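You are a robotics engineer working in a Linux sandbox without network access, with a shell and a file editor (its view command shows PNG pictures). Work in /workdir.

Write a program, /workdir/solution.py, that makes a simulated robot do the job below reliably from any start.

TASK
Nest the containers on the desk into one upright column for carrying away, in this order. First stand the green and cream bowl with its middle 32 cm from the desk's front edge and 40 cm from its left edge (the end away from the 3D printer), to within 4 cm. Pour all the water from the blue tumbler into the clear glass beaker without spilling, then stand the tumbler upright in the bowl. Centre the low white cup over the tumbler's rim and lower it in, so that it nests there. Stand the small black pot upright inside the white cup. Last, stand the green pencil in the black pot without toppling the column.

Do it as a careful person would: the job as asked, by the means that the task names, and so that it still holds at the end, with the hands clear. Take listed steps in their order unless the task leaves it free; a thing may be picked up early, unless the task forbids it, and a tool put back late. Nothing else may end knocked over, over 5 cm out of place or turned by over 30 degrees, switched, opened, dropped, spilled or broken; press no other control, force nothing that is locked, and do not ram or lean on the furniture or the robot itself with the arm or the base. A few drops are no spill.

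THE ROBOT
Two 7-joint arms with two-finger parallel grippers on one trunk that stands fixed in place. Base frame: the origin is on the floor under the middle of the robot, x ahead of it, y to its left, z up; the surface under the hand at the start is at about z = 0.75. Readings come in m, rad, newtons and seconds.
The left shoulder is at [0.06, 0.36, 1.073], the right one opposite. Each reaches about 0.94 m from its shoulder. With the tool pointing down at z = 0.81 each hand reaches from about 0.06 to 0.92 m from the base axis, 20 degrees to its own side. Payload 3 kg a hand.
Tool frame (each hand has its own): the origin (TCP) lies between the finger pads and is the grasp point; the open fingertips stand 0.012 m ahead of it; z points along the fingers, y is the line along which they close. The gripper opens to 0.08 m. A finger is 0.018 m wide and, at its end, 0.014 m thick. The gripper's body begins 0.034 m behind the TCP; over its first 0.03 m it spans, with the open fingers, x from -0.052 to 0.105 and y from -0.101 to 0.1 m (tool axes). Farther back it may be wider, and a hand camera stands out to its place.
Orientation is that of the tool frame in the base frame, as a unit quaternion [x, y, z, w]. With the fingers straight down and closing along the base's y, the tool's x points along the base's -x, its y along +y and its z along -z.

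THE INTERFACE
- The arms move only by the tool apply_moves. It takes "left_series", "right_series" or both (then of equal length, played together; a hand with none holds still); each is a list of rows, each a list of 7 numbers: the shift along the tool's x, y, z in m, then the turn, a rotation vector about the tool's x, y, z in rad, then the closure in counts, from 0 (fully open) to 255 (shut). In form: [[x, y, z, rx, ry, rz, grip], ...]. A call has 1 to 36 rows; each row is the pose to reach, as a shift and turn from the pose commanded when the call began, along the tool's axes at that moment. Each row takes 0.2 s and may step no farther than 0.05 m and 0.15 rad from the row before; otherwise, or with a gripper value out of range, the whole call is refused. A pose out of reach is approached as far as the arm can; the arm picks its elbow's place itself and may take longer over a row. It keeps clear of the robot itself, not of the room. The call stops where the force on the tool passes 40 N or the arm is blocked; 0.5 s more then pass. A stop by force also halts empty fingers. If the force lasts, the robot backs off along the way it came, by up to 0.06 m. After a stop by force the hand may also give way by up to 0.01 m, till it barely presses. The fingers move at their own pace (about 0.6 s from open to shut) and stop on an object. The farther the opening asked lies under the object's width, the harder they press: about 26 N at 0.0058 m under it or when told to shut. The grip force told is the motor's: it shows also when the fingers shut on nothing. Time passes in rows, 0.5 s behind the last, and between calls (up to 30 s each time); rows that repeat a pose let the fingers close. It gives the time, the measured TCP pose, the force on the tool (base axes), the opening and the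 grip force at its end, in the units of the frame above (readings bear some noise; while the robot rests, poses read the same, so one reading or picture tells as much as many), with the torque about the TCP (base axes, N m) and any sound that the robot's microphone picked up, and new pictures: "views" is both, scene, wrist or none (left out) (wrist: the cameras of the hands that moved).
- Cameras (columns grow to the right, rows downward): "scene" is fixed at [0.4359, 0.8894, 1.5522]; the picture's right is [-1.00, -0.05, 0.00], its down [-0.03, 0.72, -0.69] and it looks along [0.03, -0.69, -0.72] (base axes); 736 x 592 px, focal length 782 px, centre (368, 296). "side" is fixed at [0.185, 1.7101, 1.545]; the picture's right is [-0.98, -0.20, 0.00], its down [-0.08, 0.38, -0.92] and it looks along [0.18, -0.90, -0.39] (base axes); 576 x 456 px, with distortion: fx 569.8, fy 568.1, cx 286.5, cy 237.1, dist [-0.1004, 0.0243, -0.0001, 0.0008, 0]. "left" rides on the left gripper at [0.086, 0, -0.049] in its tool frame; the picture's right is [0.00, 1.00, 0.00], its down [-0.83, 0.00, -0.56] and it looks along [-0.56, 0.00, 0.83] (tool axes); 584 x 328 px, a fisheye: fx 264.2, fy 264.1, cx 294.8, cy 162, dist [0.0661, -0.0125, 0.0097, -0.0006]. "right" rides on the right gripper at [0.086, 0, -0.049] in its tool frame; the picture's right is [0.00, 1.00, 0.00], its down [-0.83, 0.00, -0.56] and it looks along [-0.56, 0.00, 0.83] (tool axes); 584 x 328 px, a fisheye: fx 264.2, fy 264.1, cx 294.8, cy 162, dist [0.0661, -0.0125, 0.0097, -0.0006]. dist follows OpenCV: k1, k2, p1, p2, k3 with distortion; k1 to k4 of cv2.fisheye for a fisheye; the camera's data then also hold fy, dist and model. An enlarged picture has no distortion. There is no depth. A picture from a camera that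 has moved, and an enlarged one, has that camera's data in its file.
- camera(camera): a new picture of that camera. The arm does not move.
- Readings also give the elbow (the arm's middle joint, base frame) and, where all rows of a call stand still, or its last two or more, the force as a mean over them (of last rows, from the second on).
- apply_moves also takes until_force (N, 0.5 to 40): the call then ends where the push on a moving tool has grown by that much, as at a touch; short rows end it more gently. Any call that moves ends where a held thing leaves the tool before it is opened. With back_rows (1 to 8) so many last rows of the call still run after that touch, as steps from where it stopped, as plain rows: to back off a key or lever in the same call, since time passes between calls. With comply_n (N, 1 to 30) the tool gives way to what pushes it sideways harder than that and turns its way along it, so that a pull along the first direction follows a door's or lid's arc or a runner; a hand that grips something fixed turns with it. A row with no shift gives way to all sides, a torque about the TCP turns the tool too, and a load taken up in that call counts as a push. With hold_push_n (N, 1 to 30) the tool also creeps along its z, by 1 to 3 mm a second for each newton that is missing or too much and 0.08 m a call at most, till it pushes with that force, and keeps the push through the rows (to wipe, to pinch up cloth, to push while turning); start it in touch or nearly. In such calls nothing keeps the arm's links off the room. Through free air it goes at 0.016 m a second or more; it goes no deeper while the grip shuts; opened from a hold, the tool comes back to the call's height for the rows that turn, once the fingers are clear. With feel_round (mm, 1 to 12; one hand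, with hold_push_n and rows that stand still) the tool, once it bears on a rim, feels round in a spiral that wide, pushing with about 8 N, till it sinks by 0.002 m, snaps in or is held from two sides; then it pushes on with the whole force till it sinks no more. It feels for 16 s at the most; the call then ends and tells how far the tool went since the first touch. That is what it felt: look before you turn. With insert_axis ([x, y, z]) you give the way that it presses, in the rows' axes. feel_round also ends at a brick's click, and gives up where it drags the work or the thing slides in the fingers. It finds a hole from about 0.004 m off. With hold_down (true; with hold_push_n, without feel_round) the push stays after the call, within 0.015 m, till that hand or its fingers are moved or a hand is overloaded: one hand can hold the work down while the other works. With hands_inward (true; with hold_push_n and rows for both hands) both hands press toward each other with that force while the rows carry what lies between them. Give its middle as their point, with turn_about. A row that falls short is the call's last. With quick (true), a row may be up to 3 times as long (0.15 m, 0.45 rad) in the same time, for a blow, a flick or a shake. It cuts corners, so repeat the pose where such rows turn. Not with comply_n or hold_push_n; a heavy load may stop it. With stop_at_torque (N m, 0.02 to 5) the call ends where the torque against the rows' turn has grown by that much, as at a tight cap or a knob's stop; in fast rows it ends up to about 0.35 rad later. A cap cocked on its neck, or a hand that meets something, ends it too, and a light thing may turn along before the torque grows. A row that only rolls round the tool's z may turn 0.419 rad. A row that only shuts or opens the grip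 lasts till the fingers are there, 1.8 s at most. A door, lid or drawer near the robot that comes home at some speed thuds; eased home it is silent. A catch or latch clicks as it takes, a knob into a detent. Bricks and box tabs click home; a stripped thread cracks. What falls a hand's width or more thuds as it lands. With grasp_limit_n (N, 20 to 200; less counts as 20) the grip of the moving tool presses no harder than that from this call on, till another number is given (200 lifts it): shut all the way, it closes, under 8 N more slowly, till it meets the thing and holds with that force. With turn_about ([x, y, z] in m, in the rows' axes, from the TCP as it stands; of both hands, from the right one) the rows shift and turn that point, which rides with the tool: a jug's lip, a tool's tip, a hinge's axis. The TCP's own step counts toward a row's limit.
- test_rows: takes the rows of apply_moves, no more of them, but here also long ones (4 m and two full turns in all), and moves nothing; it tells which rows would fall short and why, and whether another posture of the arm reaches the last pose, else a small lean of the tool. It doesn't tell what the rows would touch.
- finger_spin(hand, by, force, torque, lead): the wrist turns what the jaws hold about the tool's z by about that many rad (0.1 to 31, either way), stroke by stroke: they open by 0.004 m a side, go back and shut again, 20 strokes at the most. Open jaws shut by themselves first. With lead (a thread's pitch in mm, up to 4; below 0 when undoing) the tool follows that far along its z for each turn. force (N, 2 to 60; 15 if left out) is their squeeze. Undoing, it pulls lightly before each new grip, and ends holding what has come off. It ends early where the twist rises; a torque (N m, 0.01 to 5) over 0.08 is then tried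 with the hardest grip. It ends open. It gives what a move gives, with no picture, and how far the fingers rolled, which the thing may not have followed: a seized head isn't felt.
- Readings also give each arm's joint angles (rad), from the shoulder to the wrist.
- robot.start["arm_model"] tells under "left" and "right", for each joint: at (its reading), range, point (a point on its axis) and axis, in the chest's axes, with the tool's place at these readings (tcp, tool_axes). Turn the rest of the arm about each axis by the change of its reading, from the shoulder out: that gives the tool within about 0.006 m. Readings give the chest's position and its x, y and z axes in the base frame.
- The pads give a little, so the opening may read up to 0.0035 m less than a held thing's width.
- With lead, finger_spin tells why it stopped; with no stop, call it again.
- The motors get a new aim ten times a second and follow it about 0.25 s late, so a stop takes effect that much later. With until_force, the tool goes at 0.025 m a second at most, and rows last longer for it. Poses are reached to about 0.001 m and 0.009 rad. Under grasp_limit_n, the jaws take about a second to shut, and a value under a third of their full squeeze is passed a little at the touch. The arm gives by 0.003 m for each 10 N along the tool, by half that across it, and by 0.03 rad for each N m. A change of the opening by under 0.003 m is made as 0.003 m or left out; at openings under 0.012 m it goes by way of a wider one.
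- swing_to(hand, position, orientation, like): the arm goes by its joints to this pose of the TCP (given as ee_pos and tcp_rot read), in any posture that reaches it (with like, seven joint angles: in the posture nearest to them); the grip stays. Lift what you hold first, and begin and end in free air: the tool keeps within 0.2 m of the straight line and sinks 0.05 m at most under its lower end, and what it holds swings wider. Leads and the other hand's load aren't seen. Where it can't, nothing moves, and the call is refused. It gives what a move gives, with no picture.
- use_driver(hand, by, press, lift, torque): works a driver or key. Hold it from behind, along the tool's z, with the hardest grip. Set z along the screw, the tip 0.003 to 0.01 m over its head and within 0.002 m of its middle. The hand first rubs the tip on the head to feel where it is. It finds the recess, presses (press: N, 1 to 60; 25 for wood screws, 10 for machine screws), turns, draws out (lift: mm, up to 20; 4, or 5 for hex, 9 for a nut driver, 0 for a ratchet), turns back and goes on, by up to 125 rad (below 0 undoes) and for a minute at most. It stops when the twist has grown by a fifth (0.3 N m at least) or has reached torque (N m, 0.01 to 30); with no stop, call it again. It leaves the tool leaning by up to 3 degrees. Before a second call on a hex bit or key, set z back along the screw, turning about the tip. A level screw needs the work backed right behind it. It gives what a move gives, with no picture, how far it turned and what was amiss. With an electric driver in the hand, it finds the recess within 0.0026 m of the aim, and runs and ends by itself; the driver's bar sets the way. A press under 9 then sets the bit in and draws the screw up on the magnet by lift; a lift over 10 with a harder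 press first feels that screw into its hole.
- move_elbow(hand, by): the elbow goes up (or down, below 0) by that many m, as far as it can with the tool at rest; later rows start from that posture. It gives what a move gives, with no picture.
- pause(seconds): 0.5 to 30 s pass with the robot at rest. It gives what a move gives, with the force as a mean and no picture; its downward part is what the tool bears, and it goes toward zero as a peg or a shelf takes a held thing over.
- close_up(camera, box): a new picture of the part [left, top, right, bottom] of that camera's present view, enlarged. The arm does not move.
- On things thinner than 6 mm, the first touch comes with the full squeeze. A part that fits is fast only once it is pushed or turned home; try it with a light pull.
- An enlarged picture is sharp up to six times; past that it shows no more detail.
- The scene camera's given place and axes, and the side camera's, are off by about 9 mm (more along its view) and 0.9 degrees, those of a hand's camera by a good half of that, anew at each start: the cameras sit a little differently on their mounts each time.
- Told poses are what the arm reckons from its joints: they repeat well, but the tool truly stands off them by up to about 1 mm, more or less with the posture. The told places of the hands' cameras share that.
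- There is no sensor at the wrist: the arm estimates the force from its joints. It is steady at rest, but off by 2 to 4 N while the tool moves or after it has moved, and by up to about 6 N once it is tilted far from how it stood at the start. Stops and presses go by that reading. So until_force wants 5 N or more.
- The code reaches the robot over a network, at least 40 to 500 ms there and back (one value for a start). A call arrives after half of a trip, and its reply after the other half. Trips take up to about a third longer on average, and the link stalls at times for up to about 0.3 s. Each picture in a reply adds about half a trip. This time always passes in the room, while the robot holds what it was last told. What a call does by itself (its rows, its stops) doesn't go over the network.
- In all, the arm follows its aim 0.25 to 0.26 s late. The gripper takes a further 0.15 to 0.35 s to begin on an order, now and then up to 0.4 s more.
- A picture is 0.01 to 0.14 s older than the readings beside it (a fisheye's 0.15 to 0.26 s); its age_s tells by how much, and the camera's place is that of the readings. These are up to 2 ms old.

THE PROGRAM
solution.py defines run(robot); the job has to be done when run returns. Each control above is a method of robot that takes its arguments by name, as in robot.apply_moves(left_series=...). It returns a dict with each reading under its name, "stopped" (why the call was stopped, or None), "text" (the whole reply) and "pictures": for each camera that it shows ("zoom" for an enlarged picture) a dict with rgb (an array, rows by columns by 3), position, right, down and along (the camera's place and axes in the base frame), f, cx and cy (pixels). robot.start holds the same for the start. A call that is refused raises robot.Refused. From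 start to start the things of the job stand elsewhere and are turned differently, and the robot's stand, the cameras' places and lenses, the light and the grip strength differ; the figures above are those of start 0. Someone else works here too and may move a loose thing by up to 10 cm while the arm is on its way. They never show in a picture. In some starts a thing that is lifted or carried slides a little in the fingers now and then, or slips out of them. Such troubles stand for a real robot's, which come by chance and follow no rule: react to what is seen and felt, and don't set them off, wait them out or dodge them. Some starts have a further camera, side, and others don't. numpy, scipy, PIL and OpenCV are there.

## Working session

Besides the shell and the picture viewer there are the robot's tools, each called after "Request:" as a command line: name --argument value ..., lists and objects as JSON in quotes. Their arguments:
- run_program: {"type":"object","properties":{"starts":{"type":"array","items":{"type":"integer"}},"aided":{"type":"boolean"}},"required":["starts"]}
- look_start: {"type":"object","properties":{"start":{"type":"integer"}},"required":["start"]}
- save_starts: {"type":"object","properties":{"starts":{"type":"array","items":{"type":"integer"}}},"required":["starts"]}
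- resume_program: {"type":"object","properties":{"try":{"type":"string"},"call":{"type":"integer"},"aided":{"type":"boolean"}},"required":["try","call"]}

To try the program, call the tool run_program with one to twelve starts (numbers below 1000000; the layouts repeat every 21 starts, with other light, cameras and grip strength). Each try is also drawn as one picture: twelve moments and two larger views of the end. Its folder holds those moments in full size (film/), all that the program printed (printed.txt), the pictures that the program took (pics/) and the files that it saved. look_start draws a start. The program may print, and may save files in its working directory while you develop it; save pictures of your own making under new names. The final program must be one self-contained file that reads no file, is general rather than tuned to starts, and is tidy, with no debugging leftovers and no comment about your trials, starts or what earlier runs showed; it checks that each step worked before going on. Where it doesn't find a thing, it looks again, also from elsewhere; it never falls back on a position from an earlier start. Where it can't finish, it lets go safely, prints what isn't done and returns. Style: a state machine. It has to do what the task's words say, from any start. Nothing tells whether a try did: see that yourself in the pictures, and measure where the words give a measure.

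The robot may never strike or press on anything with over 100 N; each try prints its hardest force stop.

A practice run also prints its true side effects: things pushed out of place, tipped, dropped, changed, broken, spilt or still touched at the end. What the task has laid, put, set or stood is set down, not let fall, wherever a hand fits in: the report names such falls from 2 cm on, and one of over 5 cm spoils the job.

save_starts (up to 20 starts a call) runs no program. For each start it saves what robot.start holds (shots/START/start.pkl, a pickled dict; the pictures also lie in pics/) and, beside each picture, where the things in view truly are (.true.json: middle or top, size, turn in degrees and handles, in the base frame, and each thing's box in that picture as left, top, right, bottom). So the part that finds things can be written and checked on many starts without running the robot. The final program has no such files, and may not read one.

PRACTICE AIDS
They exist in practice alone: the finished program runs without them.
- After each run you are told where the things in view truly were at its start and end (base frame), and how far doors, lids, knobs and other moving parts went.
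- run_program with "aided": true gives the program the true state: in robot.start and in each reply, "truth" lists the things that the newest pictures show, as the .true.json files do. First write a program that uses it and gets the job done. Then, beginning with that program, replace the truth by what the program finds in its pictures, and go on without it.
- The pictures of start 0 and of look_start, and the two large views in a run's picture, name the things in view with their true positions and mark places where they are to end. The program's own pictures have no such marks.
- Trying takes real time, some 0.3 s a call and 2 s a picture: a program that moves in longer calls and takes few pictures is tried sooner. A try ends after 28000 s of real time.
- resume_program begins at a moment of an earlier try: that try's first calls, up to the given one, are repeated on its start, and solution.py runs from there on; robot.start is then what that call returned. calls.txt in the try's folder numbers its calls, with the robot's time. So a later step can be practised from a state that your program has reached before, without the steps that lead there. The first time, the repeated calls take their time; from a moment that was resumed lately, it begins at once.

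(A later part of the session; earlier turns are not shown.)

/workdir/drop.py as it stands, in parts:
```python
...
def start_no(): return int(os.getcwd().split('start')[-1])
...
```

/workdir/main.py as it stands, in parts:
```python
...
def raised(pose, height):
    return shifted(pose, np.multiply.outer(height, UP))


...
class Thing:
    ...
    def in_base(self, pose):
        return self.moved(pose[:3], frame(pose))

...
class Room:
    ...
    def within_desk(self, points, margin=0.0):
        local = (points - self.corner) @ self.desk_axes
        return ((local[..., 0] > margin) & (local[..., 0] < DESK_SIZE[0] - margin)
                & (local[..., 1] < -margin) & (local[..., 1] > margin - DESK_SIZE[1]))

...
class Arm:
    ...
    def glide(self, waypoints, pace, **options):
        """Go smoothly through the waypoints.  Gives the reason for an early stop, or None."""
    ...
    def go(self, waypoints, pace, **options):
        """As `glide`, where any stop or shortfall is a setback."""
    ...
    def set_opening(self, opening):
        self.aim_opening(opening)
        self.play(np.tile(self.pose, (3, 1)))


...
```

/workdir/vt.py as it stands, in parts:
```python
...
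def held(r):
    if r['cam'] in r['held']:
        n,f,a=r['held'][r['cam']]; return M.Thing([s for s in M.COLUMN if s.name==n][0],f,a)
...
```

Request:
run_program --starts '[200,201,202,203,204,205,206,207,208,209,210,211]' --aided true

```text
start 200: the program ran to its end; ended at 278 s after 132 calls; force stops 0; side effects: none; picture: runs/021_start200/film.png
truly, at the start (base frame, m): bowl middle [0.762, -0.053, 0.783], turned -90.0 degrees; black desk top top [0.65, 0.12, 0.75], turned -90.0 degrees; water tumbler middle [0.529, 0.166, 0.798], turned 73.0 degrees; lab beaker middle [0.513, 0.292, 0.797], turned 17.0 degrees; bowl top [0.762, -0.053, 0.754], turned -90.0 degrees; desiccant cup middle [0.425, 0.073, 0.773], turned -70.0 degrees; printed pot middle [0.505, -0.129, 0.779], turned 19.0 degrees; silica cup top [0.425, 0.073, 0.754], turned -70.0 degrees; pencil middle [0.577, -0.124, 0.754], turned -108.0 degrees; tool stand top [0.505, -0.129, 0.754], turned 19.0 degrees; print head lead middle [0.616, -0.309, 1.046]; filament middle [0.606, -0.474, 1.144]; head end stop middle [0.605, -0.332, 0.942], slid to -0.0 (shut 0.0, open 0.002); printer gantry middle [0.639, -0.408, 0.941], slid to -0.0 (shut 0.0, open 0.2); loaded filament spool middle [0.718, -0.535, 1.343], turned 0.0 degrees; print head middle [0.588, -0.378, 0.925], slid to 0.0 (shut 0.0, open 0.17)
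truly, at the end (base frame, m): bowl middle [0.672, 0.102, 0.783], turned -133.0 degrees; black desk top top [0.65, 0.12, 0.75], turned -90.0 degrees; water tumbler middle [0.67, 0.105, 0.802], turned 54.0 degrees; lab beaker middle [0.513, 0.292, 0.797], turned 17.0 degrees; bowl top [0.672, 0.102, 0.754], turned -133.0 degrees; desiccant cup middle [0.67, 0.105, 0.825], turned -75.0 degrees; printed pot middle [0.669, 0.107, 0.836], turned 19.0 degrees; silica cup top [0.67, 0.104, 0.807], turned -75.0 degrees; pencil middle [0.663, 0.118, 0.869], turned -65.0 degrees; tool stand top [0.669, 0.107, 0.811], turned 19.0 degrees; filament middle [0.606, -0.474, 1.144]; home key middle [0.471, -0.627, 0.803], slid to -0.0 (shut 0.0, open 0.002); file key middle [0.471, -0.659, 0.803], slid to -0.0 (shut 0.0, open 0.002); print key middle [0.489, -0.627, 0.811], slid to -0.0 (shut 0.0, open 0.002); preheat key middle [0.489, -0.659, 0.811], slid to -0.0 (shut 0.0, open 0.002)
truly, parts that move: head end stop slides from 0 (shut) to 2 (open) mm: -0 at the start, -0 to -0 on the way, -0 at the end; printer gantry slides from 0 (shut) to 200 (open) mm: -0 at the start, -0 to -0 on the way, -0 at the end; print head slides from 0 (shut) to 170 (open) mm: 0 at the start, 0 to 0 on the way, 0 at the end; home key slides from 0 (shut) to 2 (open) mm: -0 at the start, -0 to -0 on the way, -0 at the end; file key slides from 0 (shut) to 2 (open) mm: -0 at the start, -0 to -0 on the way, -0 at the end; print key slides from 0 (shut) to 2 (open) mm: -0 at the start, -0 to -0 on the way, -0 at the end; preheat key slides from 0 (shut) to 2 (open) mm: -0 at the start, -0 to -0 on the way, -0 at the end; spray button slides from 0 (shut) to 4 (open) mm: -0 at the start, -0 to -0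 on the way, -0 at the end
stacked 5

start 201: the program ran to its end; ended at 277 s after 148 calls; force stops 0; side effects: none; picture: runs/021_start201/film.png
truly, at the start (base frame, m): bowl middle [0.767, -0.096, 0.783], turned 172.0 degrees; black desk top top [0.65, 0.12, 0.75], turned -90.0 degrees; water tumbler middle [0.427, 0.171, 0.798], turned 91.0 degrees; lab beaker middle [0.61, 0.292, 0.797], turned -82.0 degrees; bowl top [0.767, -0.096, 0.754], turned 172.0 degrees; desiccant cup middle [0.582, 0.05, 0.773], turned 174.0 degrees; printed pot middle [0.504, -0.056, 0.779], turned 159.0 degrees; silica cup top [0.582, 0.05, 0.754], turned 174.0 degrees; pencil middle [0.577, -0.124, 0.754], turned -108.0 degrees; tool stand top [0.504, -0.056, 0.754], turned 159.0 degrees; print head lead middle [0.616, -0.309, 1.046]; filament middle [0.606, -0.474, 1.144]; rubber foot middle [0.91, -0.093, 1.242], turned -90.0 degrees; spray button middle [0.578, -0.19, 0.858], slid to -0.0 (shut 0.0, open 0.004); gantry end stop middle [0.663, -0.274, 0.886], slid to -0.0 (shut 0.0, open 0.002); print head middle [0.588, -0.378, 0.925], slid to 0.0 (shut 0.0, open 0.17)
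truly, at the end (base frame, m): bowl middle [0.67, 0.1, 0.783], turned 173.0 degrees; black desk top top [0.65, 0.12, 0.75], turned -90.0 degrees; water tumbler middle [0.671, 0.1, 0.802], turned 77.0 degrees; lab beaker middle [0.61, 0.292, 0.797], turned -82.0 degrees; bowl top [0.67, 0.1, 0.754], turned 173.0 degrees; desiccant cup middle [0.671, 0.1, 0.832], turned -172.0 degrees; printed pot middle [0.67, 0.099, 0.843], turned 159.0 degrees; silica cup top [0.671, 0.1, 0.814], turned -172.0 degrees; pencil middle [0.68, 0.108, 0.875], turned -132.0 degrees; tool stand top [0.67, 0.099, 0.818], turned 159.0 degrees; filament middle [0.606, -0.474, 1.144]; home key middle [0.471, -0.627, 0.803], slid to -0.0 (shut 0.0, open 0.002); file key middle [0.471, -0.659, 0.803], slid to -0.0 (shut 0.0, open 0.002); print key middle [0.489, -0.627, 0.811], slid to -0.0 (shut 0.0, open 0.002); preheat key middle [0.489, -0.659, 0.811], slid to -0.0 (shut 0.0, open 0.002)
truly, parts that move: spray button slides from 0 (shut) to 4 (open) mm: -0 at the start, -0 to -0 on the way, -0 at the end; gantry end stop slides from 0 (shut) to 2 (open) mm: -0 at the start, -0 to -0 on the way, -0 at the end; print head slides from 0 (shut) to 170 (open) mm: 0 at the start, 0 to 0 on the way, 0 at the end; home key slides from 0 (shut) to 2 (open) mm: -0 at the start, -0 to -0 on the way, -0 at the end; file key slides from 0 (shut) to 2 (open) mm: -0 at the start, -0 to -0 on the way, -0 at the end; print key slides from 0 (shut) to 2 (open) mm: -0 at the start, -0 to -0 on the way, -0 at the end; preheat key slides from 0 (shut) to 2 (open) mm: -0 at the start, -0 to -0 on the way, -0 at the end; head end stop slides from 0 (shut) to 2 (open) mm: -0 at the start, -0 to -0 on the way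, -0 at the end
stacked 5

start 202: the program ran to its end; ended at 264 s after 129 calls; force stops 0; side effects: none; picture: runs/021_start202/film.png
truly, at the start (base frame, m): bowl middle [0.72, -0.149, 0.783], turned -153.0 degrees; black desk top top [0.6, 0.07, 0.75], turned -90.0 degrees; water tumbler middle [0.394, 0.137, 0.798], turned 66.0 degrees; lab beaker middle [0.65, 0.272, 0.797], turned -133.0 degrees; bowl top [0.72, -0.149, 0.754], turned -153.0 degrees; desiccant cup middle [0.375, -0.244, 0.773], turned 45.0 degrees; printed pot middle [0.46, -0.177, 0.779], turned -13.0 degrees; silica cup top [0.375, -0.244, 0.754], turned 45.0 degrees; pencil middle [0.527, -0.174, 0.754], turned -108.0 degrees; tool stand top [0.46, -0.177, 0.754], turned -13.0 degrees; print head lead middle [0.566, -0.359, 1.046]; head end stop middle [0.555, -0.382, 0.942], slid to -0.0 (shut 0.0, open 0.002); spray button middle [0.528, -0.24, 0.858], slid to -0.0 (shut 0.0, open 0.004); filament middle [0.556, -0.524, 1.144]; gantry end stop middle [0.613, -0.324, 0.886], slid to -0.0 (shut 0.0, open 0.002); print head middle [0.538, -0.428, 0.925], slid to 0.0 (shut 0.0, open 0.17)
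truly, at the end (base frame, m): bowl middle [0.621, 0.053, 0.783], turned -150.0 degrees; black desk top top [0.6, 0.07, 0.75], turned -90.0 degrees; water tumbler middle [0.621, 0.053, 0.802], turned 66.0 degrees; lab beaker middle [0.65, 0.272, 0.797], turned -133.0 degrees; bowl top [0.621, 0.053, 0.754], turned -150.0 degrees; desiccant cup middle [0.621, 0.053, 0.825], turned 40.0 degrees; printed pot middle [0.621, 0.053, 0.836], turned -13.0 degrees; silica cup top [0.621, 0.053, 0.807], turned 40.0 degrees; pencil middle [0.618, 0.066, 0.868], turned -73.0 degrees; tool stand top [0.622, 0.053, 0.811], turned -13.0 degrees; filament middle [0.556, -0.524, 1.144]; taped box flap middle [0.473, 0.787, 0.878], turned to 238.0 degrees (shut 0.0, open 255.0); home key middle [0.421, -0.677, 0.803], slid to -0.0 (shut 0.0, open 0.002); print key middle [0.439, -0.677, 0.811], slid to -0.0 (shut 0.0, open 0.002); file key middle [0.421, -0.709, 0.803], slid to -0.0 (shut 0.0, open 0.002); preheat key middle [0.439, -0.709, 0.811], slid to -0.0 (shut 0.0, open 0.002)
truly, parts that move: head end stop slides from 0 (shut) to 2 (open) mm: -0 at the start, -0 to -0 on the way, -0 at the end; spray button slides from 0 (shut) to 4 (open) mm: -0 at the start, -0 to -0 on the way, -0 at the end; gantry end stop slides from 0 (shut) to 2 (open) mm: -0 at the start, -0 to -0 on the way, -0 at the end; print head slides from 0 (shut) to 170 (open) mm: 0 at the start, 0 to 0 on the way, 0 at the end; home key slides from 0 (shut) to 2 (open) mm: -0 at the start, -0 to -0 on the way, -0 at the end; print key slides from 0 (shut) to 2 (open) mm: -0 at the start, -0 to -0 on the way, -0 at the end; file key slides from 0 (shut) to 2 (open) mm: -0 at the start, -0 to -0 on the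 way, -0 at the end; preheat key slides from 0 (shut) to 2 (open) mm: -0 at the start, -0 to -0 on the way, -0 at the end
stacked 5

start 203: the program ran to its end; ended at 344 s after 142 calls; force stops 0; side effects: none; picture: runs/021_start203/film.png
truly, at the start (base frame, m): bowl middle [0.813, -0.104, 0.783], turned -173.0 degrees; black desk top top [0.7, 0.02, 0.75], turned -90.0 degrees; water tumbler middle [0.425, -0.05, 0.798], turned 86.0 degrees; lab beaker middle [0.76, 0.334, 0.797], turned 152.0 degrees; bowl top [0.813, -0.104, 0.754], turned -173.0 degrees; desiccant cup middle [0.727, -0.29, 0.773], turned -105.0 degrees; printed pot middle [0.493, -0.292, 0.779], turned -5.0 degrees; silica cup top [0.727, -0.29, 0.754], turned -105.0 degrees; pencil middle [0.627, -0.224, 0.754], turned -108.0 degrees; tool stand top [0.493, -0.292, 0.754], turned -5.0 degrees; print head lead middle [0.665, -0.409, 1.046]; filament middle [0.656, -0.574, 1.144]; print head middle [0.638, -0.478, 0.925], slid to 0.0 (shut 0.0, open 0.17); spray button middle [0.628, -0.29, 0.858], slid to -0.0 (shut 0.0, open 0.004); printer gantry middle [0.689, -0.508, 0.941], slid to -0.0 (shut 0.0, open 0.2); gantry end stop middle [0.713, -0.374, 0.886], slid to -0.0 (shut 0.0, open 0.002)
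truly, at the end (base frame, m): bowl middle [0.718, 0.002, 0.783], turned 174.0 degrees; black desk top top [0.7, 0.02, 0.75], turned -90.0 degrees; water tumbler middle [0.718, 0.001, 0.802], turned 41.0 degrees; lab beaker middle [0.76, 0.334, 0.797], turned 152.0 degrees; bowl top [0.718, 0.002, 0.754], turned 174.0 degrees; desiccant cup middle [0.718, 0.001, 0.825], turned -36.0 degrees; printed pot middle [0.719, -0.002, 0.836], turned -5.0 degrees; silica cup top [0.718, 0.001, 0.807], turned -36.0 degrees; pencil middle [0.712, -0.013, 0.869], turned 68.0 degrees; tool stand top [0.719, -0.002, 0.811], turned -5.0 degrees; filament middle [0.656, -0.574, 1.144]
truly, parts that move: print head slides from 0 (shut) to 170 (open) mm: 0 at the start, 0 to 0 on the way, 0 at the end; spray button slides from 0 (shut) to 4 (open) mm: -0 at the start, -0 to -0 on the way, -0 at the end; printer gantry slides from 0 (shut) to 200 (open) mm: -0 at the start, -0 to -0 on the way, -0 at the end; gantry end stop slides from 0 (shut) to 2 (open) mm: -0 at the start, -0 to -0 on the way, -0 at the end; printer power switch turns from -12 (shut) to 12 (open) degrees: -12 at the start, -12 to -12 on the way, -12 at the end; right box flap turns from 0 (shut) to 255 (open) degrees: 246 at the start, 246 to 246 on the way, 246 at the end
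stacked 5

start 204: the program ran to its end; ended at 317 s after 137 calls; force stops 0; side effects: none; picture: runs/021_start204/film.png
truly, at the start (base frame, m): bowl middle [0.699, 0.053, 0.783], turned -108.0 degrees; black desk top top [0.6, 0.12, 0.75], turned -90.0 degrees; water tumbler middle [0.393, 0.178, 0.798], turned -81.0 degrees; lab beaker middle [0.654, 0.39, 0.797], turned 10.0 degrees; bowl top [0.699, 0.053, 0.754], turned -108.0 degrees; desiccant cup middle [0.511, 0.15, 0.773], turned -54.0 degrees; printed pot middle [0.434, -0.118, 0.779], turned 180.0 degrees; silica cup top [0.511, 0.15, 0.754], turned -54.0 degrees; pencil middle [0.527, -0.124, 0.754], turned -108.0 degrees; tool stand top [0.434, -0.118, 0.754], turned 180.0 degrees; print head lead middle [0.566, -0.309, 1.046]; gantry lead middle [0.711, -0.269, 0.896]; parts bin middle [0.913, -0.062, 1.262], turned -90.0 degrees; gantry end stop middle [0.613, -0.274, 0.886], slid to -0.0 (shut 0.0, open 0.002); head end stop middle [0.555, -0.332, 0.942], slid to -0.0 (shut 0.0, open 0.002); spray button middle [0.528, -0.19, 0.858], slid to -0.0 (shut 0.0, open 0.004)
truly, at the end (base frame, m): bowl middle [0.627, 0.097, 0.783], turned -113.0 degrees; black desk top top [0.6, 0.12, 0.75], turned -90.0 degrees; water tumbler middle [0.627, 0.098, 0.802], turned -82.0 degrees; lab beaker middle [0.654, 0.39, 0.797], turned 10.0 degrees; bowl top [0.627, 0.097, 0.754], turned -113.0 degrees; desiccant cup middle [0.627, 0.098, 0.825], turned -56.0 degrees; printed pot middle [0.627, 0.098, 0.836], turned -180.0 degrees; silica cup top [0.628, 0.098, 0.807], turned -56.0 degrees; pencil middle [0.621, 0.087, 0.868], turned 59.0 degrees; tool stand top [0.628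, 0.098, 0.811], turned -180.0 degrees; filament middle [0.556, -0.474, 1.144]; home key middle [0.421, -0.627, 0.803], slid to -0.0 (shut 0.0, open 0.002); print key middle [0.439, -0.627, 0.811], slid to -0.0 (shut 0.0, open 0.002); file key middle [0.421, -0.659, 0.803], slid to -0.0 (shut 0.0, open 0.002); preheat key middle [0.439, -0.659, 0.811], slid to -0.0 (shut 0.0, open 0.002); taped box flap middle [0.473, 0.837, 0.878], turned to 238.0 degrees (shut 0.0, open 255.0)
truly, parts that move: gantry end stop slides from 0 (shut) to 2 (open) mm: -0 at the start, -0 to -0 on the way, -0 at the end; head end stop slides from 0 (shut) to 2 (open) mm: -0 at the start, -0 to -0 on the way, -0 at the end; spray button slides from 0 (shut) to 4 (open) mm: -0 at the start, -0 to -0 on the way, -0 at the end; home key slides from 0 (shut) to 2 (open) mm: -0 at the start, -0 to -0 on the way, -0 at the end; file key slides from 0 (shut) to 2 (open) mm: -0 at the start, -0 to -0 on the way, -0 at the end; preheat key slides from 0 (shut) to 2 (open) mm: -0 at the start, -0 to -0 on the way, -0 at the end; taped box flap turns from 0 (shut) to 255 (open) degrees: 238 at the start, 238 to 238 on the way, 238 at the end; print head slides from 0 (shut) to 170 (open) mm: 0 at the start, 0 to 0 on the way, 0 at the end
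stacked 5

start 205: the program ran to its end; ended at 287 s after 136 calls; force stops 0; side effects: none; picture: runs/021_start205/film.png
truly, at the start (base frame, m): bowl middle [0.744, -0.032, 0.783], turned 114.0 degrees; black desk top top [0.65, 0.02, 0.75], turned -90.0 degrees; water tumbler middle [0.548, 0.174, 0.798], turned -22.0 degrees; lab beaker middle [0.435, 0.197, 0.797], turned 26.0 degrees; bowl top [0.744, -0.032, 0.754], turned 114.0 degrees; desiccant cup middle [0.543, -0.004, 0.773], turned 76.0 degrees; printed pot middle [0.425, -0.003, 0.779], turned -3.0 degrees; silica cup top [0.543, -0.004, 0.754], turned 76.0 degrees; pencil middle [0.577, -0.224, 0.754], turned -108.0 degrees; tool stand top [0.425, -0.003, 0.754], turned -3.0 degrees; print head lead middle [0.615, -0.409, 1.046]; rubber foot middle [0.91, -0.193, 1.242], turned -90.0 degrees; filament middle [0.606, -0.574, 1.144]; spray button middle [0.578, -0.29, 0.858], slid to -0.0 (shut 0.0, open 0.004); gantry end stop middle [0.663, -0.374, 0.886], slid to -0.0 (shut 0.0, open 0.002); print head middle [0.588, -0.478, 0.925], slid to 0.0 (shut 0.0, open 0.17)
truly, at the end (base frame, m): bowl middle [0.672, 0.002, 0.783], turned 135.0 degrees; black desk top top [0.65, 0.02, 0.75], turned -90.0 degrees; water tumbler middle [0.673, 0.0, 0.802], turned -97.0 degrees; lab beaker middle [0.435, 0.197, 0.797], turned 26.0 degrees; bowl top [0.672, 0.002, 0.754], turned 135.0 degrees; desiccant cup middle [0.673, 0.0, 0.826], turned 83.0 degrees; printed pot middle [0.671, 0.001, 0.836], turned -3.0 degrees; silica cup top [0.674, 0.0, 0.807], turned 83.0 degrees; pencil middle [0.668, -0.01, 0.869], turned 82.0 degrees; tool stand top [0.672, 0.001, 0.811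], turned -3.0 degrees; filament middle [0.606, -0.574, 1.144]; taped box flap middle [0.523, 0.737, 0.878], turned to 238.0 degrees (shut 0.0, open 255.0); print head lead middle [0.615, -0.409, 1.046]; home key middle [0.471, -0.727, 0.803], slid to -0.0 (shut 0.0, open 0.002); print head middle [0.588, -0.478, 0.925], slid to 0.0 (shut 0.0, open 0.17)
truly, parts that move: spray button slides from 0 (shut) to 4 (open) mm: -0 at the start, -0 to -0 on the way, -0 at the end; gantry end stop slides from 0 (shut) to 2 (open) mm: -0 at the start, -0 to -0 on the way, -0 at the end; print head slides from 0 (shut) to 170 (open) mm: 0 at the start, 0 to 0 on the way, 0 at the end; home key slides from 0 (shut) to 2 (open) mm: -0 at the start, -0 to -0 on the way, -0 at the end; taped box flap turns from 0 (shut) to 255 (open) degrees: 238 at the start, 238 to 238 on the way, 238 at the end; print key slides from 0 (shut) to 2 (open) mm: -0 at the start, -0 to -0 on the way, -0 at the end; printer power switch turns from -12 (shut) to 12 (open) degrees: -12 at the start, -12 to -12 on the way, -12 at the end
stacked 5

start 206: the program ran to its end; ended at 288 s after 140 calls; force stops 0; side effects: none; picture: runs/021_start206/film.png
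truly, at the start (base frame, m): bowl middle [0.775, -0.13, 0.783], turned 161.0 degrees; black desk top top [0.65, 0.07, 0.75], turned -90.0 degrees; water tumbler middle [0.444, 0.231, 0.798], turned 165.0 degrees; lab beaker middle [0.742, 0.271, 0.797], turned 98.0 degrees; bowl top [0.775, -0.13, 0.754], turned 161.0 degrees; desiccant cup middle [0.549, 0.019, 0.773], turned -140.0 degrees; printed pot middle [0.456, 0.046, 0.779], turned -71.0 degrees; silica cup top [0.549, 0.019, 0.754], turned -140.0 degrees; pencil middle [0.577, -0.174, 0.754], turned -108.0 degrees; tool stand top [0.456, 0.046, 0.754], turned -71.0 degrees; print head lead middle [0.616, -0.359, 1.046]; spray button middle [0.578, -0.24, 0.858], slid to -0.0 (shut 0.0, open 0.004); gantry end stop middle [0.663, -0.324, 0.886], slid to -0.0 (shut 0.0, open 0.002); spray bottle middle [0.578, -0.24, 0.798], turned -142.0 degrees; gantry lead middle [0.761, -0.318, 0.896]; print head middle [0.588, -0.428, 0.925], slid to 0.0 (shut 0.0, open 0.17)
truly, at the end (base frame, m): bowl middle [0.679, 0.058, 0.783], turned 160.0 degrees; black desk top top [0.65, 0.07, 0.75], turned -90.0 degrees; water tumbler middle [0.679, 0.057, 0.802], turned 136.0 degrees; lab beaker middle [0.742, 0.271, 0.797], turned 98.0 degrees; bowl top [0.679, 0.058, 0.754], turned 160.0 degrees; desiccant cup middle [0.68, 0.057, 0.832], turned -141.0 degrees; printed pot middle [0.684, 0.059, 0.842], turned -61.0 degrees; silica cup top [0.68, 0.057, 0.813], turned -141.0 degrees; pencil middle [0.671, 0.06, 0.88], turned -18.0 degrees; tool stand top [0.684, 0.059, 0.817], turned -61.0 degrees; filament middle [0.606, -0.524, 1.144]; home key middle [0.471, -0.677, 0.803], slid to -0.0 (shut 0.0, open 0.002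); taped box flap middle [0.523, 0.787, 0.878], turned to 238.0 degrees (shut 0.0, open 255.0); print key middle [0.489, -0.677, 0.811], slid to -0.0 (shut 0.0, open 0.002); file key middle [0.471, -0.709, 0.803], slid to -0.0 (shut 0.0, open 0.002); preheat key middle [0.489, -0.709, 0.811], slid to -0.0 (shut 0.0, open 0.002)
truly, parts that move: spray button slides from 0 (shut) to 4 (open) mm: -0 at the start, -0 to -0 on the way, -0 at the end; gantry end stop slides from 0 (shut) to 2 (open) mm: -0 at the start, -0 to -0 on the way, -0 at the end; print head slides from 0 (shut) to 170 (open) mm: 0 at the start, 0 to 0 on the way, 0 at the end; home key slides from 0 (shut) to 2 (open) mm: -0 at the start, -0 to -0 on the way, -0 at the end; print key slides from 0 (shut) to 2 (open) mm: -0 at the start, -0 to -0 on the way, -0 at the end; file key slides from 0 (shut) to 2 (open) mm: -0 at the start, -0 to -0 on the way, -0 at the end; preheat key slides from 0 (shut) to 2 (open) mm: -0 at the start, -0 to -0 on the way, -0 at the end; taped box flap turns from 0 (shut) to 255 (open) degrees: 238 at the start, 238 to 238 on the way, 238 at the end
stacked 5

start 207: the program ran to its end; ended at 352 s after 156 calls; force stops 0; side effects: none; picture: runs/021_start207/film.png
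truly, at the start (base frame, m): bowl middle [0.773, -0.176, 0.783], turned -170.0 degrees; black desk top top [0.7, 0.07, 0.75], turned -90.0 degrees; water tumbler middle [0.586, 0.251, 0.798], turned 151.0 degrees; lab beaker middle [0.758, 0.22, 0.797], turned 3.0 degrees; bowl top [0.773, -0.176, 0.754], turned -170.0 degrees; desiccant cup middle [0.623, 0.024, 0.773], turned -16.0 degrees; printed pot middle [0.534, -0.043, 0.779], turned -153.0 degrees; silica cup top [0.623, 0.024, 0.754], turned -16.0 degrees; pencil middle [0.627, -0.174, 0.754], turned -108.0 degrees; tool stand top [0.534, -0.043, 0.754], turned -153.0 degrees; print head lead middle [0.666, -0.359, 1.046]; rubber foot middle [0.96, -0.143, 1.242], turned -90.0 degrees; head end stop middle [0.655, -0.382, 0.942], slid to -0.0 (shut 0.0, open 0.002); spray button middle [0.628, -0.24, 0.858], slid to -0.0 (shut 0.0, open 0.004); nut bag middle [0.997, -0.124, 1.252], turned -90.0 degrees; gantry end stop middle [0.713, -0.324, 0.886], slid to -0.0 (shut 0.0, open 0.002)
truly, at the end (base frame, m): bowl middle [0.713, 0.044, 0.783], turned -145.0 degrees; black desk top top [0.7, 0.07, 0.75], turned -90.0 degrees; water tumbler middle [0.715, 0.044, 0.802], turned 106.0 degrees; lab beaker middle [0.758, 0.22, 0.797], turned 3.0 degrees; bowl top [0.713, 0.044, 0.754], turned -145.0 degrees; desiccant cup middle [0.715, 0.044, 0.83], turned -19.0 degrees; printed pot middle [0.716, 0.043, 0.841], turned -154.0 degrees; silica cup top [0.715, 0.044, 0.812], turned -19.0 degrees; pencil middle [0.709, 0.033, 0.874], turned 63.0 degrees; tool stand top [0.716, 0.044, 0.816], turned -154.0 degrees; filament middle [0.656, -0.524, 1.144]
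truly, parts that move: head end stop slides from 0 (shut) to 2 (open) mm: -0 at the start, -0 to -0 on the way, -0 at the end; spray button slides from 0 (shut) to 4 (open) mm: -0 at the start, -0 to -0 on the way, -0 at the end; gantry end stop slides from 0 (shut) to 2 (open) mm: -0 at the start, -0 to -0 on the way, -0 at the end; printer power switch turns from -12 (shut) to 12 (open) degrees: -12 at the start, -12 to -12 on the way, -12 at the end; right box flap turns from 0 (shut) to 255 (open) degrees: 246 at the start, 246 to 246 on the way, 246 at the end
stacked 5

start 208: the program ran to its end; ended at 303 s after 140 calls; force stops 0; side effects: none; picture: runs/021_start208/film.png
truly, at the start (base frame, m): bowl middle [0.845, -0.041, 0.783], turned 37.0 degrees; black desk top top [0.7, 0.02, 0.75], turned -90.0 degrees; water tumbler middle [0.489, 0.163, 0.798], turned -21.0 degrees; lab beaker middle [0.749, 0.347, 0.797], turned 142.0 degrees; bowl top [0.845, -0.041, 0.754], turned 37.0 degrees; desiccant cup middle [0.808, -0.219, 0.773], turned 100.0 degrees; printed pot middle [0.533, -0.215, 0.779], turned -175.0 degrees; silica cup top [0.808, -0.219, 0.754], turned 100.0 degrees; pencil middle [0.627, -0.224, 0.754], turned -108.0 degrees; tool stand top [0.533, -0.215, 0.754], turned -175.0 degrees; print head lead middle [0.665, -0.409, 1.046]; spray button middle [0.628, -0.29, 0.858], slid to -0.0 (shut 0.0, open 0.004); head end stop middle [0.655, -0.432, 0.942], slid to -0.0 (shut 0.0, open 0.002); print head middle [0.638, -0.478, 0.925], slid to 0.0 (shut 0.0, open 0.17); filament middle [0.656, -0.574, 1.144]; pennant key tag middle [0.558, 0.308, 0.753], turned -137.0 degrees
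truly, at the end (base frame, m): bowl middle [0.721, -0.002, 0.783], turned 35.0 degrees; black desk top top [0.7, 0.02, 0.75], turned -90.0 degrees; water tumbler middle [0.723, -0.001, 0.802], turned -65.0 degrees; lab beaker middle [0.749, 0.347, 0.797], turned 142.0 degrees; bowl top [0.721, -0.002, 0.754], turned 35.0 degrees; desiccant cup middle [0.723, -0.001, 0.833], turned 131.0 degrees; printed pot middle [0.723, 0.0, 0.843], turned 179.0 degrees; silica cup top [0.723, -0.002, 0.815], turned 131.0 degrees; pencil middle [0.716, 0.012, 0.875], turned -58.0 degrees; tool stand top [0.723, 0.0, 0.819], turned 179.0 degrees; filament middle [0.656, -0.574, 1.144]
truly, parts that move: spray button slides from 0 (shut) to 4 (open) mm: -0 at the start, -0 to -0 on the way, -0 at the end; head end stop slides from 0 (shut) to 2 (open) mm: -0 at the start, -0 to -0 on the way, -0 at the end; print head slides from 0 (shut) to 170 (open) mm: 0 at the start, 0 to 0 on the way, 0 at the end; right box flap turns from 0 (shut) to 255 (open) degrees: 246 at the start, 246 to 246 on the way, 246 at the end; gantry end stop slides from 0 (shut) to 2 (open) mm: -0 at the start, -0 to -0 on the way, -0 at the end; printer power switch turns from -12 (shut) to 12 (open) degrees: -12 at the start, -12 to -12 on the way, -12 at the end
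stacked 5

start 209: the program ran to its end; ended at 259 s after 136 calls; force stops 0; side effects: none; picture: runs/021_start209/film.png
truly, at the start (base frame, m): bowl middle [0.803, 0.059, 0.783], turned -40.0 degrees; black desk top top [0.7, 0.12, 0.75], turned -90.0 degrees; water tumbler middle [0.505, 0.321, 0.798], turned -121.0 degrees; lab beaker middle [0.736, 0.384, 0.797], turned 76.0 degrees; bowl top [0.803, 0.059, 0.754], turned -40.0 degrees; desiccant cup middle [0.457, 0.049, 0.773], turned -65.0 degrees; printed pot middle [0.527, 0.164, 0.779], turned -143.0 degrees; silica cup top [0.457, 0.049, 0.754], turned -65.0 degrees; pencil middle [0.627, -0.124, 0.754], turned -108.0 degrees; tool stand top [0.527, 0.164, 0.754], turned -143.0 degrees; print head lead middle [0.666, -0.309, 1.046]; spray button middle [0.628, -0.19, 0.858], slid to -0.0 (shut 0.0, open 0.004); head end stop middle [0.655, -0.331, 0.942], slid to -0.0 (shut 0.0, open 0.002); gantry end stop middle [0.713, -0.274, 0.886], slid to -0.0 (shut 0.0, open 0.002); spray bottle middle [0.628, -0.19, 0.798], turned -142.0 degrees; print head middle [0.638, -0.378, 0.925], slid to 0.0 (shut 0.0, open 0.17)
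truly, at the end (base frame, m): bowl middle [0.716, 0.1, 0.783], turned -44.0 degrees; black desk top top [0.7, 0.12, 0.75], turned -90.0 degrees; water tumbler middle [0.716, 0.099, 0.802], turned -150.0 degrees; lab beaker middle [0.736, 0.384, 0.797], turned 76.0 degrees; bowl top [0.716, 0.1, 0.754], turned -44.0 degrees; desiccant cup middle [0.717, 0.099, 0.831], turned -68.0 degrees; printed pot middle [0.716, 0.098, 0.842], turned -143.0 degrees; silica cup top [0.717, 0.098, 0.813], turned -68.0 degrees; pencil middle [0.705, 0.09, 0.875], turned 50.0 degrees; tool stand top [0.717, 0.098, 0.817], turned -143.0 degrees; filament middle [0.656, -0.474, 1.144]
truly, parts that move: spray button slides from 0 (shut) to 4 (open) mm: -0 at the start, -0 to -0 on the way, -0 at the end; head end stop slides from 0 (shut) to 2 (open) mm: -0 at the start, -0 to -0 on the way, -0 at the end; gantry end stop slides from 0 (shut) to 2 (open) mm: -0 at the start, -0 to -0 on the way, -0 at the end; print head slides from 0 (shut) to 170 (open) mm: 0 at the start, 0 to 0 on the way, 0 at the end; right box flap turns from 0 (shut) to 255 (open) degrees: 246 at the start, 246 to 246 on the way, 246 at the end; printer power switch turns from -12 (shut) to 12 (open) degrees: -12 at the start, -12 to -12 on the way, -12 at the end
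stacked 5

start 210: the program ran to its end; ended at 305 s after 141 calls; force stops 0; side effects: none; picture: runs/021_start210/film.png
truly, at the start (base frame, m): bowl middle [0.789, 0.045, 0.783], turned 177.0 degrees; black desk top top [0.65, 0.12, 0.75], turned -90.0 degrees; water tumbler middle [0.421, 0.335, 0.798], turned 41.0 degrees; lab beaker middle [0.735, 0.394, 0.797], turned 110.0 degrees; bowl top [0.789, 0.045, 0.754], turned 177.0 degrees; desiccant cup middle [0.691, -0.171, 0.773], turned 67.0 degrees; printed pot middle [0.497, 0.116, 0.779], turned -82.0 degrees; silica cup top [0.691, -0.171, 0.754], turned 67.0 degrees; pencil middle [0.577, -0.124, 0.754], turned -108.0 degrees; tool stand top [0.497, 0.116, 0.754], turned -82.0 degrees; print head lead middle [0.616, -0.309, 1.046]; spray button middle [0.578, -0.19, 0.858], slid to -0.0 (shut 0.0, open 0.004); gantry end stop middle [0.663, -0.274, 0.886], slid to -0.0 (shut 0.0, open 0.002); filament middle [0.606, -0.474, 1.144]; pennant key tag middle [0.6, 0.387, 0.753], turned -142.0 degrees; pennant key tag middle [0.508, 0.408, 0.753], turned -137.0 degrees
truly, at the end (base frame, m): bowl middle [0.663, 0.098, 0.783], turned 172.0 degrees; black desk top top [0.65, 0.12, 0.75], turned -90.0 degrees; water tumbler middle [0.664, 0.098, 0.802], turned -33.0 degrees; lab beaker middle [0.735, 0.394, 0.797], turned 110.0 degrees; bowl top [0.663, 0.098, 0.754], turned 172.0 degrees; desiccant cup middle [0.664, 0.097, 0.825], turned 69.0 degrees; printed pot middle [0.662, 0.099, 0.836], turned -82.0 degrees; silica cup top [0.664, 0.097, 0.807], turned 69.0 degrees; pencil middle [0.663, 0.113, 0.871], turned 81.0 degrees; tool stand top [0.662, 0.099, 0.811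], turned -82.0 degrees; filament middle [0.606, -0.474, 1.144]; home key middle [0.471, -0.627, 0.803], slid to -0.0 (shut 0.0, open 0.002); file key middle [0.471, -0.659, 0.803], slid to -0.0 (shut 0.0, open 0.002); print key middle [0.489, -0.627, 0.811], slid to -0.0 (shut 0.0, open 0.002); preheat key middle [0.489, -0.659, 0.811], slid to -0.0 (shut 0.0, open 0.002)
truly, parts that move: spray button slides from 0 (shut) to 4 (open) mm: -0 at the start, -0 to -0 on the way, -0 at the end; gantry end stop slides from 0 (shut) to 2 (open) mm: -0 at the start, -0 to -0 on the way, -0 at the end; right box flap turns from 0 (shut) to 255 (open) degrees: 246 at the start, 246 to 246 on the way, 246 at the end; home key slides from 0 (shut) to 2 (open) mm: -0 at the start, -0 to -0 on the way, -0 at the end; file key slides from 0 (shut) to 2 (open) mm: -0 at the start, -0 to -0 on the way, -0 at the end; print key slides from 0 (shut) to 2 (open) mm: -0 at the start, -0 to -0 on the way, -0 at the end; preheat key slides from 0 (shut) to 2 (open) mm: -0 at the start, -0 to -0 on the way, -0 at the end; print head slides from 0 (shut) to 170 (open) mm: 0 at the start, 0 to 0 on the way, 0 at the end
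stacked 5

start 211: the program ran to its end; ended at 305 s after 150 calls; force stops 0; side effects: none; picture: runs/021_start211/film.png
truly, at the start (base frame, m): bowl middle [0.701, -0.179, 0.783], turned -1.0 degrees; black desk top top [0.65, 0.02, 0.75], turned -90.0 degrees; water tumbler middle [0.437, 0.123, 0.798], turned 118.0 degrees; lab beaker middle [0.419, 0.248, 0.797], turned 30.0 degrees; bowl top [0.701, -0.179, 0.754], turned -1.0 degrees; desiccant cup middle [0.634, 0.007, 0.773], turned -75.0 degrees; printed pot middle [0.582, 0.132, 0.779], turned 163.0 degrees; silica cup top [0.634, 0.007, 0.754], turned -75.0 degrees; pencil middle [0.577, -0.224, 0.754], turned -108.0 degrees; tool stand top [0.582, 0.132, 0.754], turned 163.0 degrees; print head lead middle [0.615, -0.409, 1.046]; spray button middle [0.578, -0.29, 0.858], slid to -0.0 (shut 0.0, open 0.004); head end stop middle [0.605, -0.432, 0.942], slid to -0.0 (shut 0.0, open 0.002); pennant key tag middle [0.508, 0.308, 0.753], turned -137.0 degrees; gantry end stop middle [0.663, -0.374, 0.886], slid to -0.0 (shut 0.0, open 0.002); pennant key tag middle [0.6, 0.287, 0.753], turned -142.0 degrees
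truly, at the end (base frame, m): bowl middle [0.675, 0.001, 0.783], turned -26.0 degrees; black desk top top [0.65, 0.02, 0.75], turned -90.0 degrees; water tumbler middle [0.677, 0.001, 0.802], turned 73.0 degrees; lab beaker middle [0.419, 0.248, 0.797], turned 30.0 degrees; bowl top [0.675, 0.001, 0.754], turned -26.0 degrees; desiccant cup middle [0.677, 0.001, 0.825], turned -81.0 degrees; printed pot middle [0.677, 0.002, 0.836], turned 162.0 degrees; silica cup top [0.677, 0.001, 0.807], turned -81.0 degrees; pencil middle [0.665, 0.007, 0.869], turned -32.0 degrees; tool stand top [0.678, 0.002, 0.811], turned 162.0 degrees; filament middle [0.606, -0.574, 1.144]; taped box flap middle [0.523, 0.737, 0.878], turned to 238.0 degrees (shut 0.0, open 255.0); print head lead middle [0.615, -0.409, 1.046]; home key middle [0.471, -0.727, 0.803], slid to -0.0 (shut 0.0, open 0.002); print head middle [0.588, -0.478, 0.925], slid to 0.0 (shut 0.0, open 0.17)
truly, parts that move: spray button slides from 0 (shut) to 4 (open) mm: -0 at the start, -0 to -0 on the way, -0 at the end; head end stop slides from 0 (shut) to 2 (open) mm: -0 at the start, -0 to -0 on the way, -0 at the end; gantry end stop slides from 0 (shut) to 2 (open) mm: -0 at the start, -0 to -0 on the way, -0 at the end; home key slides from 0 (shut) to 2 (open) mm: -0 at the start, -0 to -0 on the way, -0 at the end; print head slides from 0 (shut) to 170 (open) mm: 0 at the start, 0 to 0 on the way, 0 at the end; right box flap turns from 0 (shut) to 255 (open) degrees: 246 at the start, 246 to 246 on the way, 246 at the end; taped box flap turns from 0 (shut) to 255 (open) degrees: 238 at the start, 238 to 238 on the way, 238 at the end; print key slides from 0 (shut) to 2 (open) mm: -0 at the start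, -0 to -0 on the way, -0 at the end
stacked 5
```

```bash
cd /workdir && python3 sm.py 021
```

```text
021_start200 bow 0.77@10/3mm tum 1.0@14/3mm bea 0.86@18/4mm cup 0.79@26/2mm pot 0.85@30/2mm pen 1.0@36/4mm The column stands. real 585 cpu 21
021_start201 cup 0.96@10/1mm bow 0.5@16/2mm tum 1.0@20/1mm bea 0.95@25/2mm pot 0.88@37/2mm pen 0.93@44/2mm The column stands. real 669 cpu 23
021_start202 bow 0.62@10/2mm tum 1.0@14/1mm bea 0.91@20/1mm cup 0.97@27/1mm pot 0.84@31/2mm pen 0.97@38/2mm The column stands. real 616 cpu 22
021_start203 bow 0.5@10/3mm tum 1.0@14/1mm bea 0.58@22/2mm cup 1.0@28/1mm pot 0.59@34/5mm pen 0.97@40/1mm The column stands. real 710 cpu 24
021_start204 bow 0.66@10/1mm tum 1.0@14/0mm bea 0.78@21/2mm cup 0.87@29/2mm pot 0.74@33/2mm pen 0.96@40/1mm The column stands. real 671 cpu 24
021_start205 bow 0.61@42/4mm tum 1.0@14/1mm bea 0.86@19/3mm cup 0.84@27/1mm pot 0.71@31/1mm pen 0.98@37/2mm The column stands. real 648 cpu 23
021_start206 bow 0.54@10/1mm tum 1.0@14/1mm bea 0.83@20/3mm cup 1.0@26/4mm pot 0.68@34/2mm pen 0.99@40/2mm The column stands. real 640 cpu 24
      MOVED desiccant cup [-25, -71, 0] tilt 0
021_start207 cup 1.0@8/2mm bow 0.7@49/3mm tum 1.0@20/1mm bea 0.81@26/3mm pot 0.78@38/2mm pen 0.96@45/1mm The column stands. real 728 cpu 26
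021_start208 bow 0.5@44/4mm tum 1.0@14/1mm bea 0.75@20/1mm cup 0.89@29/1mm pot 0.89@33/1mm pen 0.96@40/1mm The column stands. real 667 cpu 23
021_start209 bow 0.59@10/2mm tum 1.0@14/1mm bea 0.83@20/3mm cup 0.8@28/1mm pot 0.7@32/2mm pen 0.84@42/4mm The column stands. real 615 cpu 23
      MOVED pencil [-80, -16, 0] tilt 30
021_start210 bow 0.5@10/3mm tum 1.0@14/1mm bea 0.77@20/1mm cup 1.0@26/1mm pot 0.8@32/3mm pen 0.97@39/3mm The column stands. real 662 cpu 22
      MOVED pencil [15, 66, 0] tilt 30
021_start211 cup 0.7@10/1mm bow 0.55@48/1mm tum 1.0@20/0mm bea 0.87@24/1mm pot 0.81@37/1mm pen 0.97@43/1mm The column stands. real 734 cpu 23
```

```bash
cd /workdir && grep -l "slid in the fingers\|is not between the fingers" runs/*/log.txt runs/*/printed.txt 2>/dev/null | while read f; do echo "$f: $(grep -h 'setback' $f | sort | uniq -c | tr '\n' ';' | cut -c1-220)"; done
```

```text
runs/011_start0/log.txt:       1           setback: the bowl slid in the fingers;      1           setback: the fingers met something on the way down to the pencil;     13           setback: the right arm has no clear way;
runs/013_start15/log.txt:       1   setback: the tumbler slid in the fingers;
runs/015_start33/log.txt:       1   setback: the tumbler slid in the fingers;
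runs/018_start26/log.txt:       1   setback: let fall;      3   setback: the column is not seen whole;      6   setback: the cup is not between the fingers;      3   setback: the cup is not where it was;
runs/018_start27/log.txt:       1   setback: let fall;      1   setback: no arm has a clear grip on the pot;     11   setback: the pot is not between the fingers;      1   setback: the tumbler slid in the fingers;
runs/018_start35/log.txt:       1   setback: let fall;      3   setback: no arm has a clear grip on the pot;      5   setback: the pot is not between the fingers;
```

```bash
cd /workdir && cat >> drop.py <<'EOF'
def slid(M,job,rec):
    """practice: the tumbler ends up ~19 mm lower in the fingers after the k-th grip check"""
    n=start_no()
    if n<220: return
    st={'k':0,'done':False}; when=[1,2,1,3][n%4]
    chk=job.check_grip
    def g(arm):
        if arm.held.shape is M.TUMBLER and not st['done']:
            st['k']+=1
            foot=arm.held.in_base(arm.pose).foot
            if st['k']>=when and foot[2]<0.775 and job.room.within_desk(foot,0.03) and st['k']>1 or (when==1 and st['k']==1):
                st['done']=True; p=arm.pose; w=arm.width
                arm.glide(M.raised(p,0.75-foot[2]-0.001),M.CREEP,until_force=7); low=arm.pose
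                arm.set_opening(w+0.007); arm.go(M.raised(low,[0.018,0.012,0.015,0.018][n%4]),M.CREEP); arm.set_opening(0); arm.go(p,M.CREEP)
                print('      HOOK slid at check',st['k'])
        return chk(arm)
    job.check_grip=g
EOF
cat > solution.py <<'EOF'
import sys; sys.path.insert(0,'/workdir')
import shim,drop
def run(robot): shim.run(robot,drop.slid)
EOF
```

```text
(no output)
```

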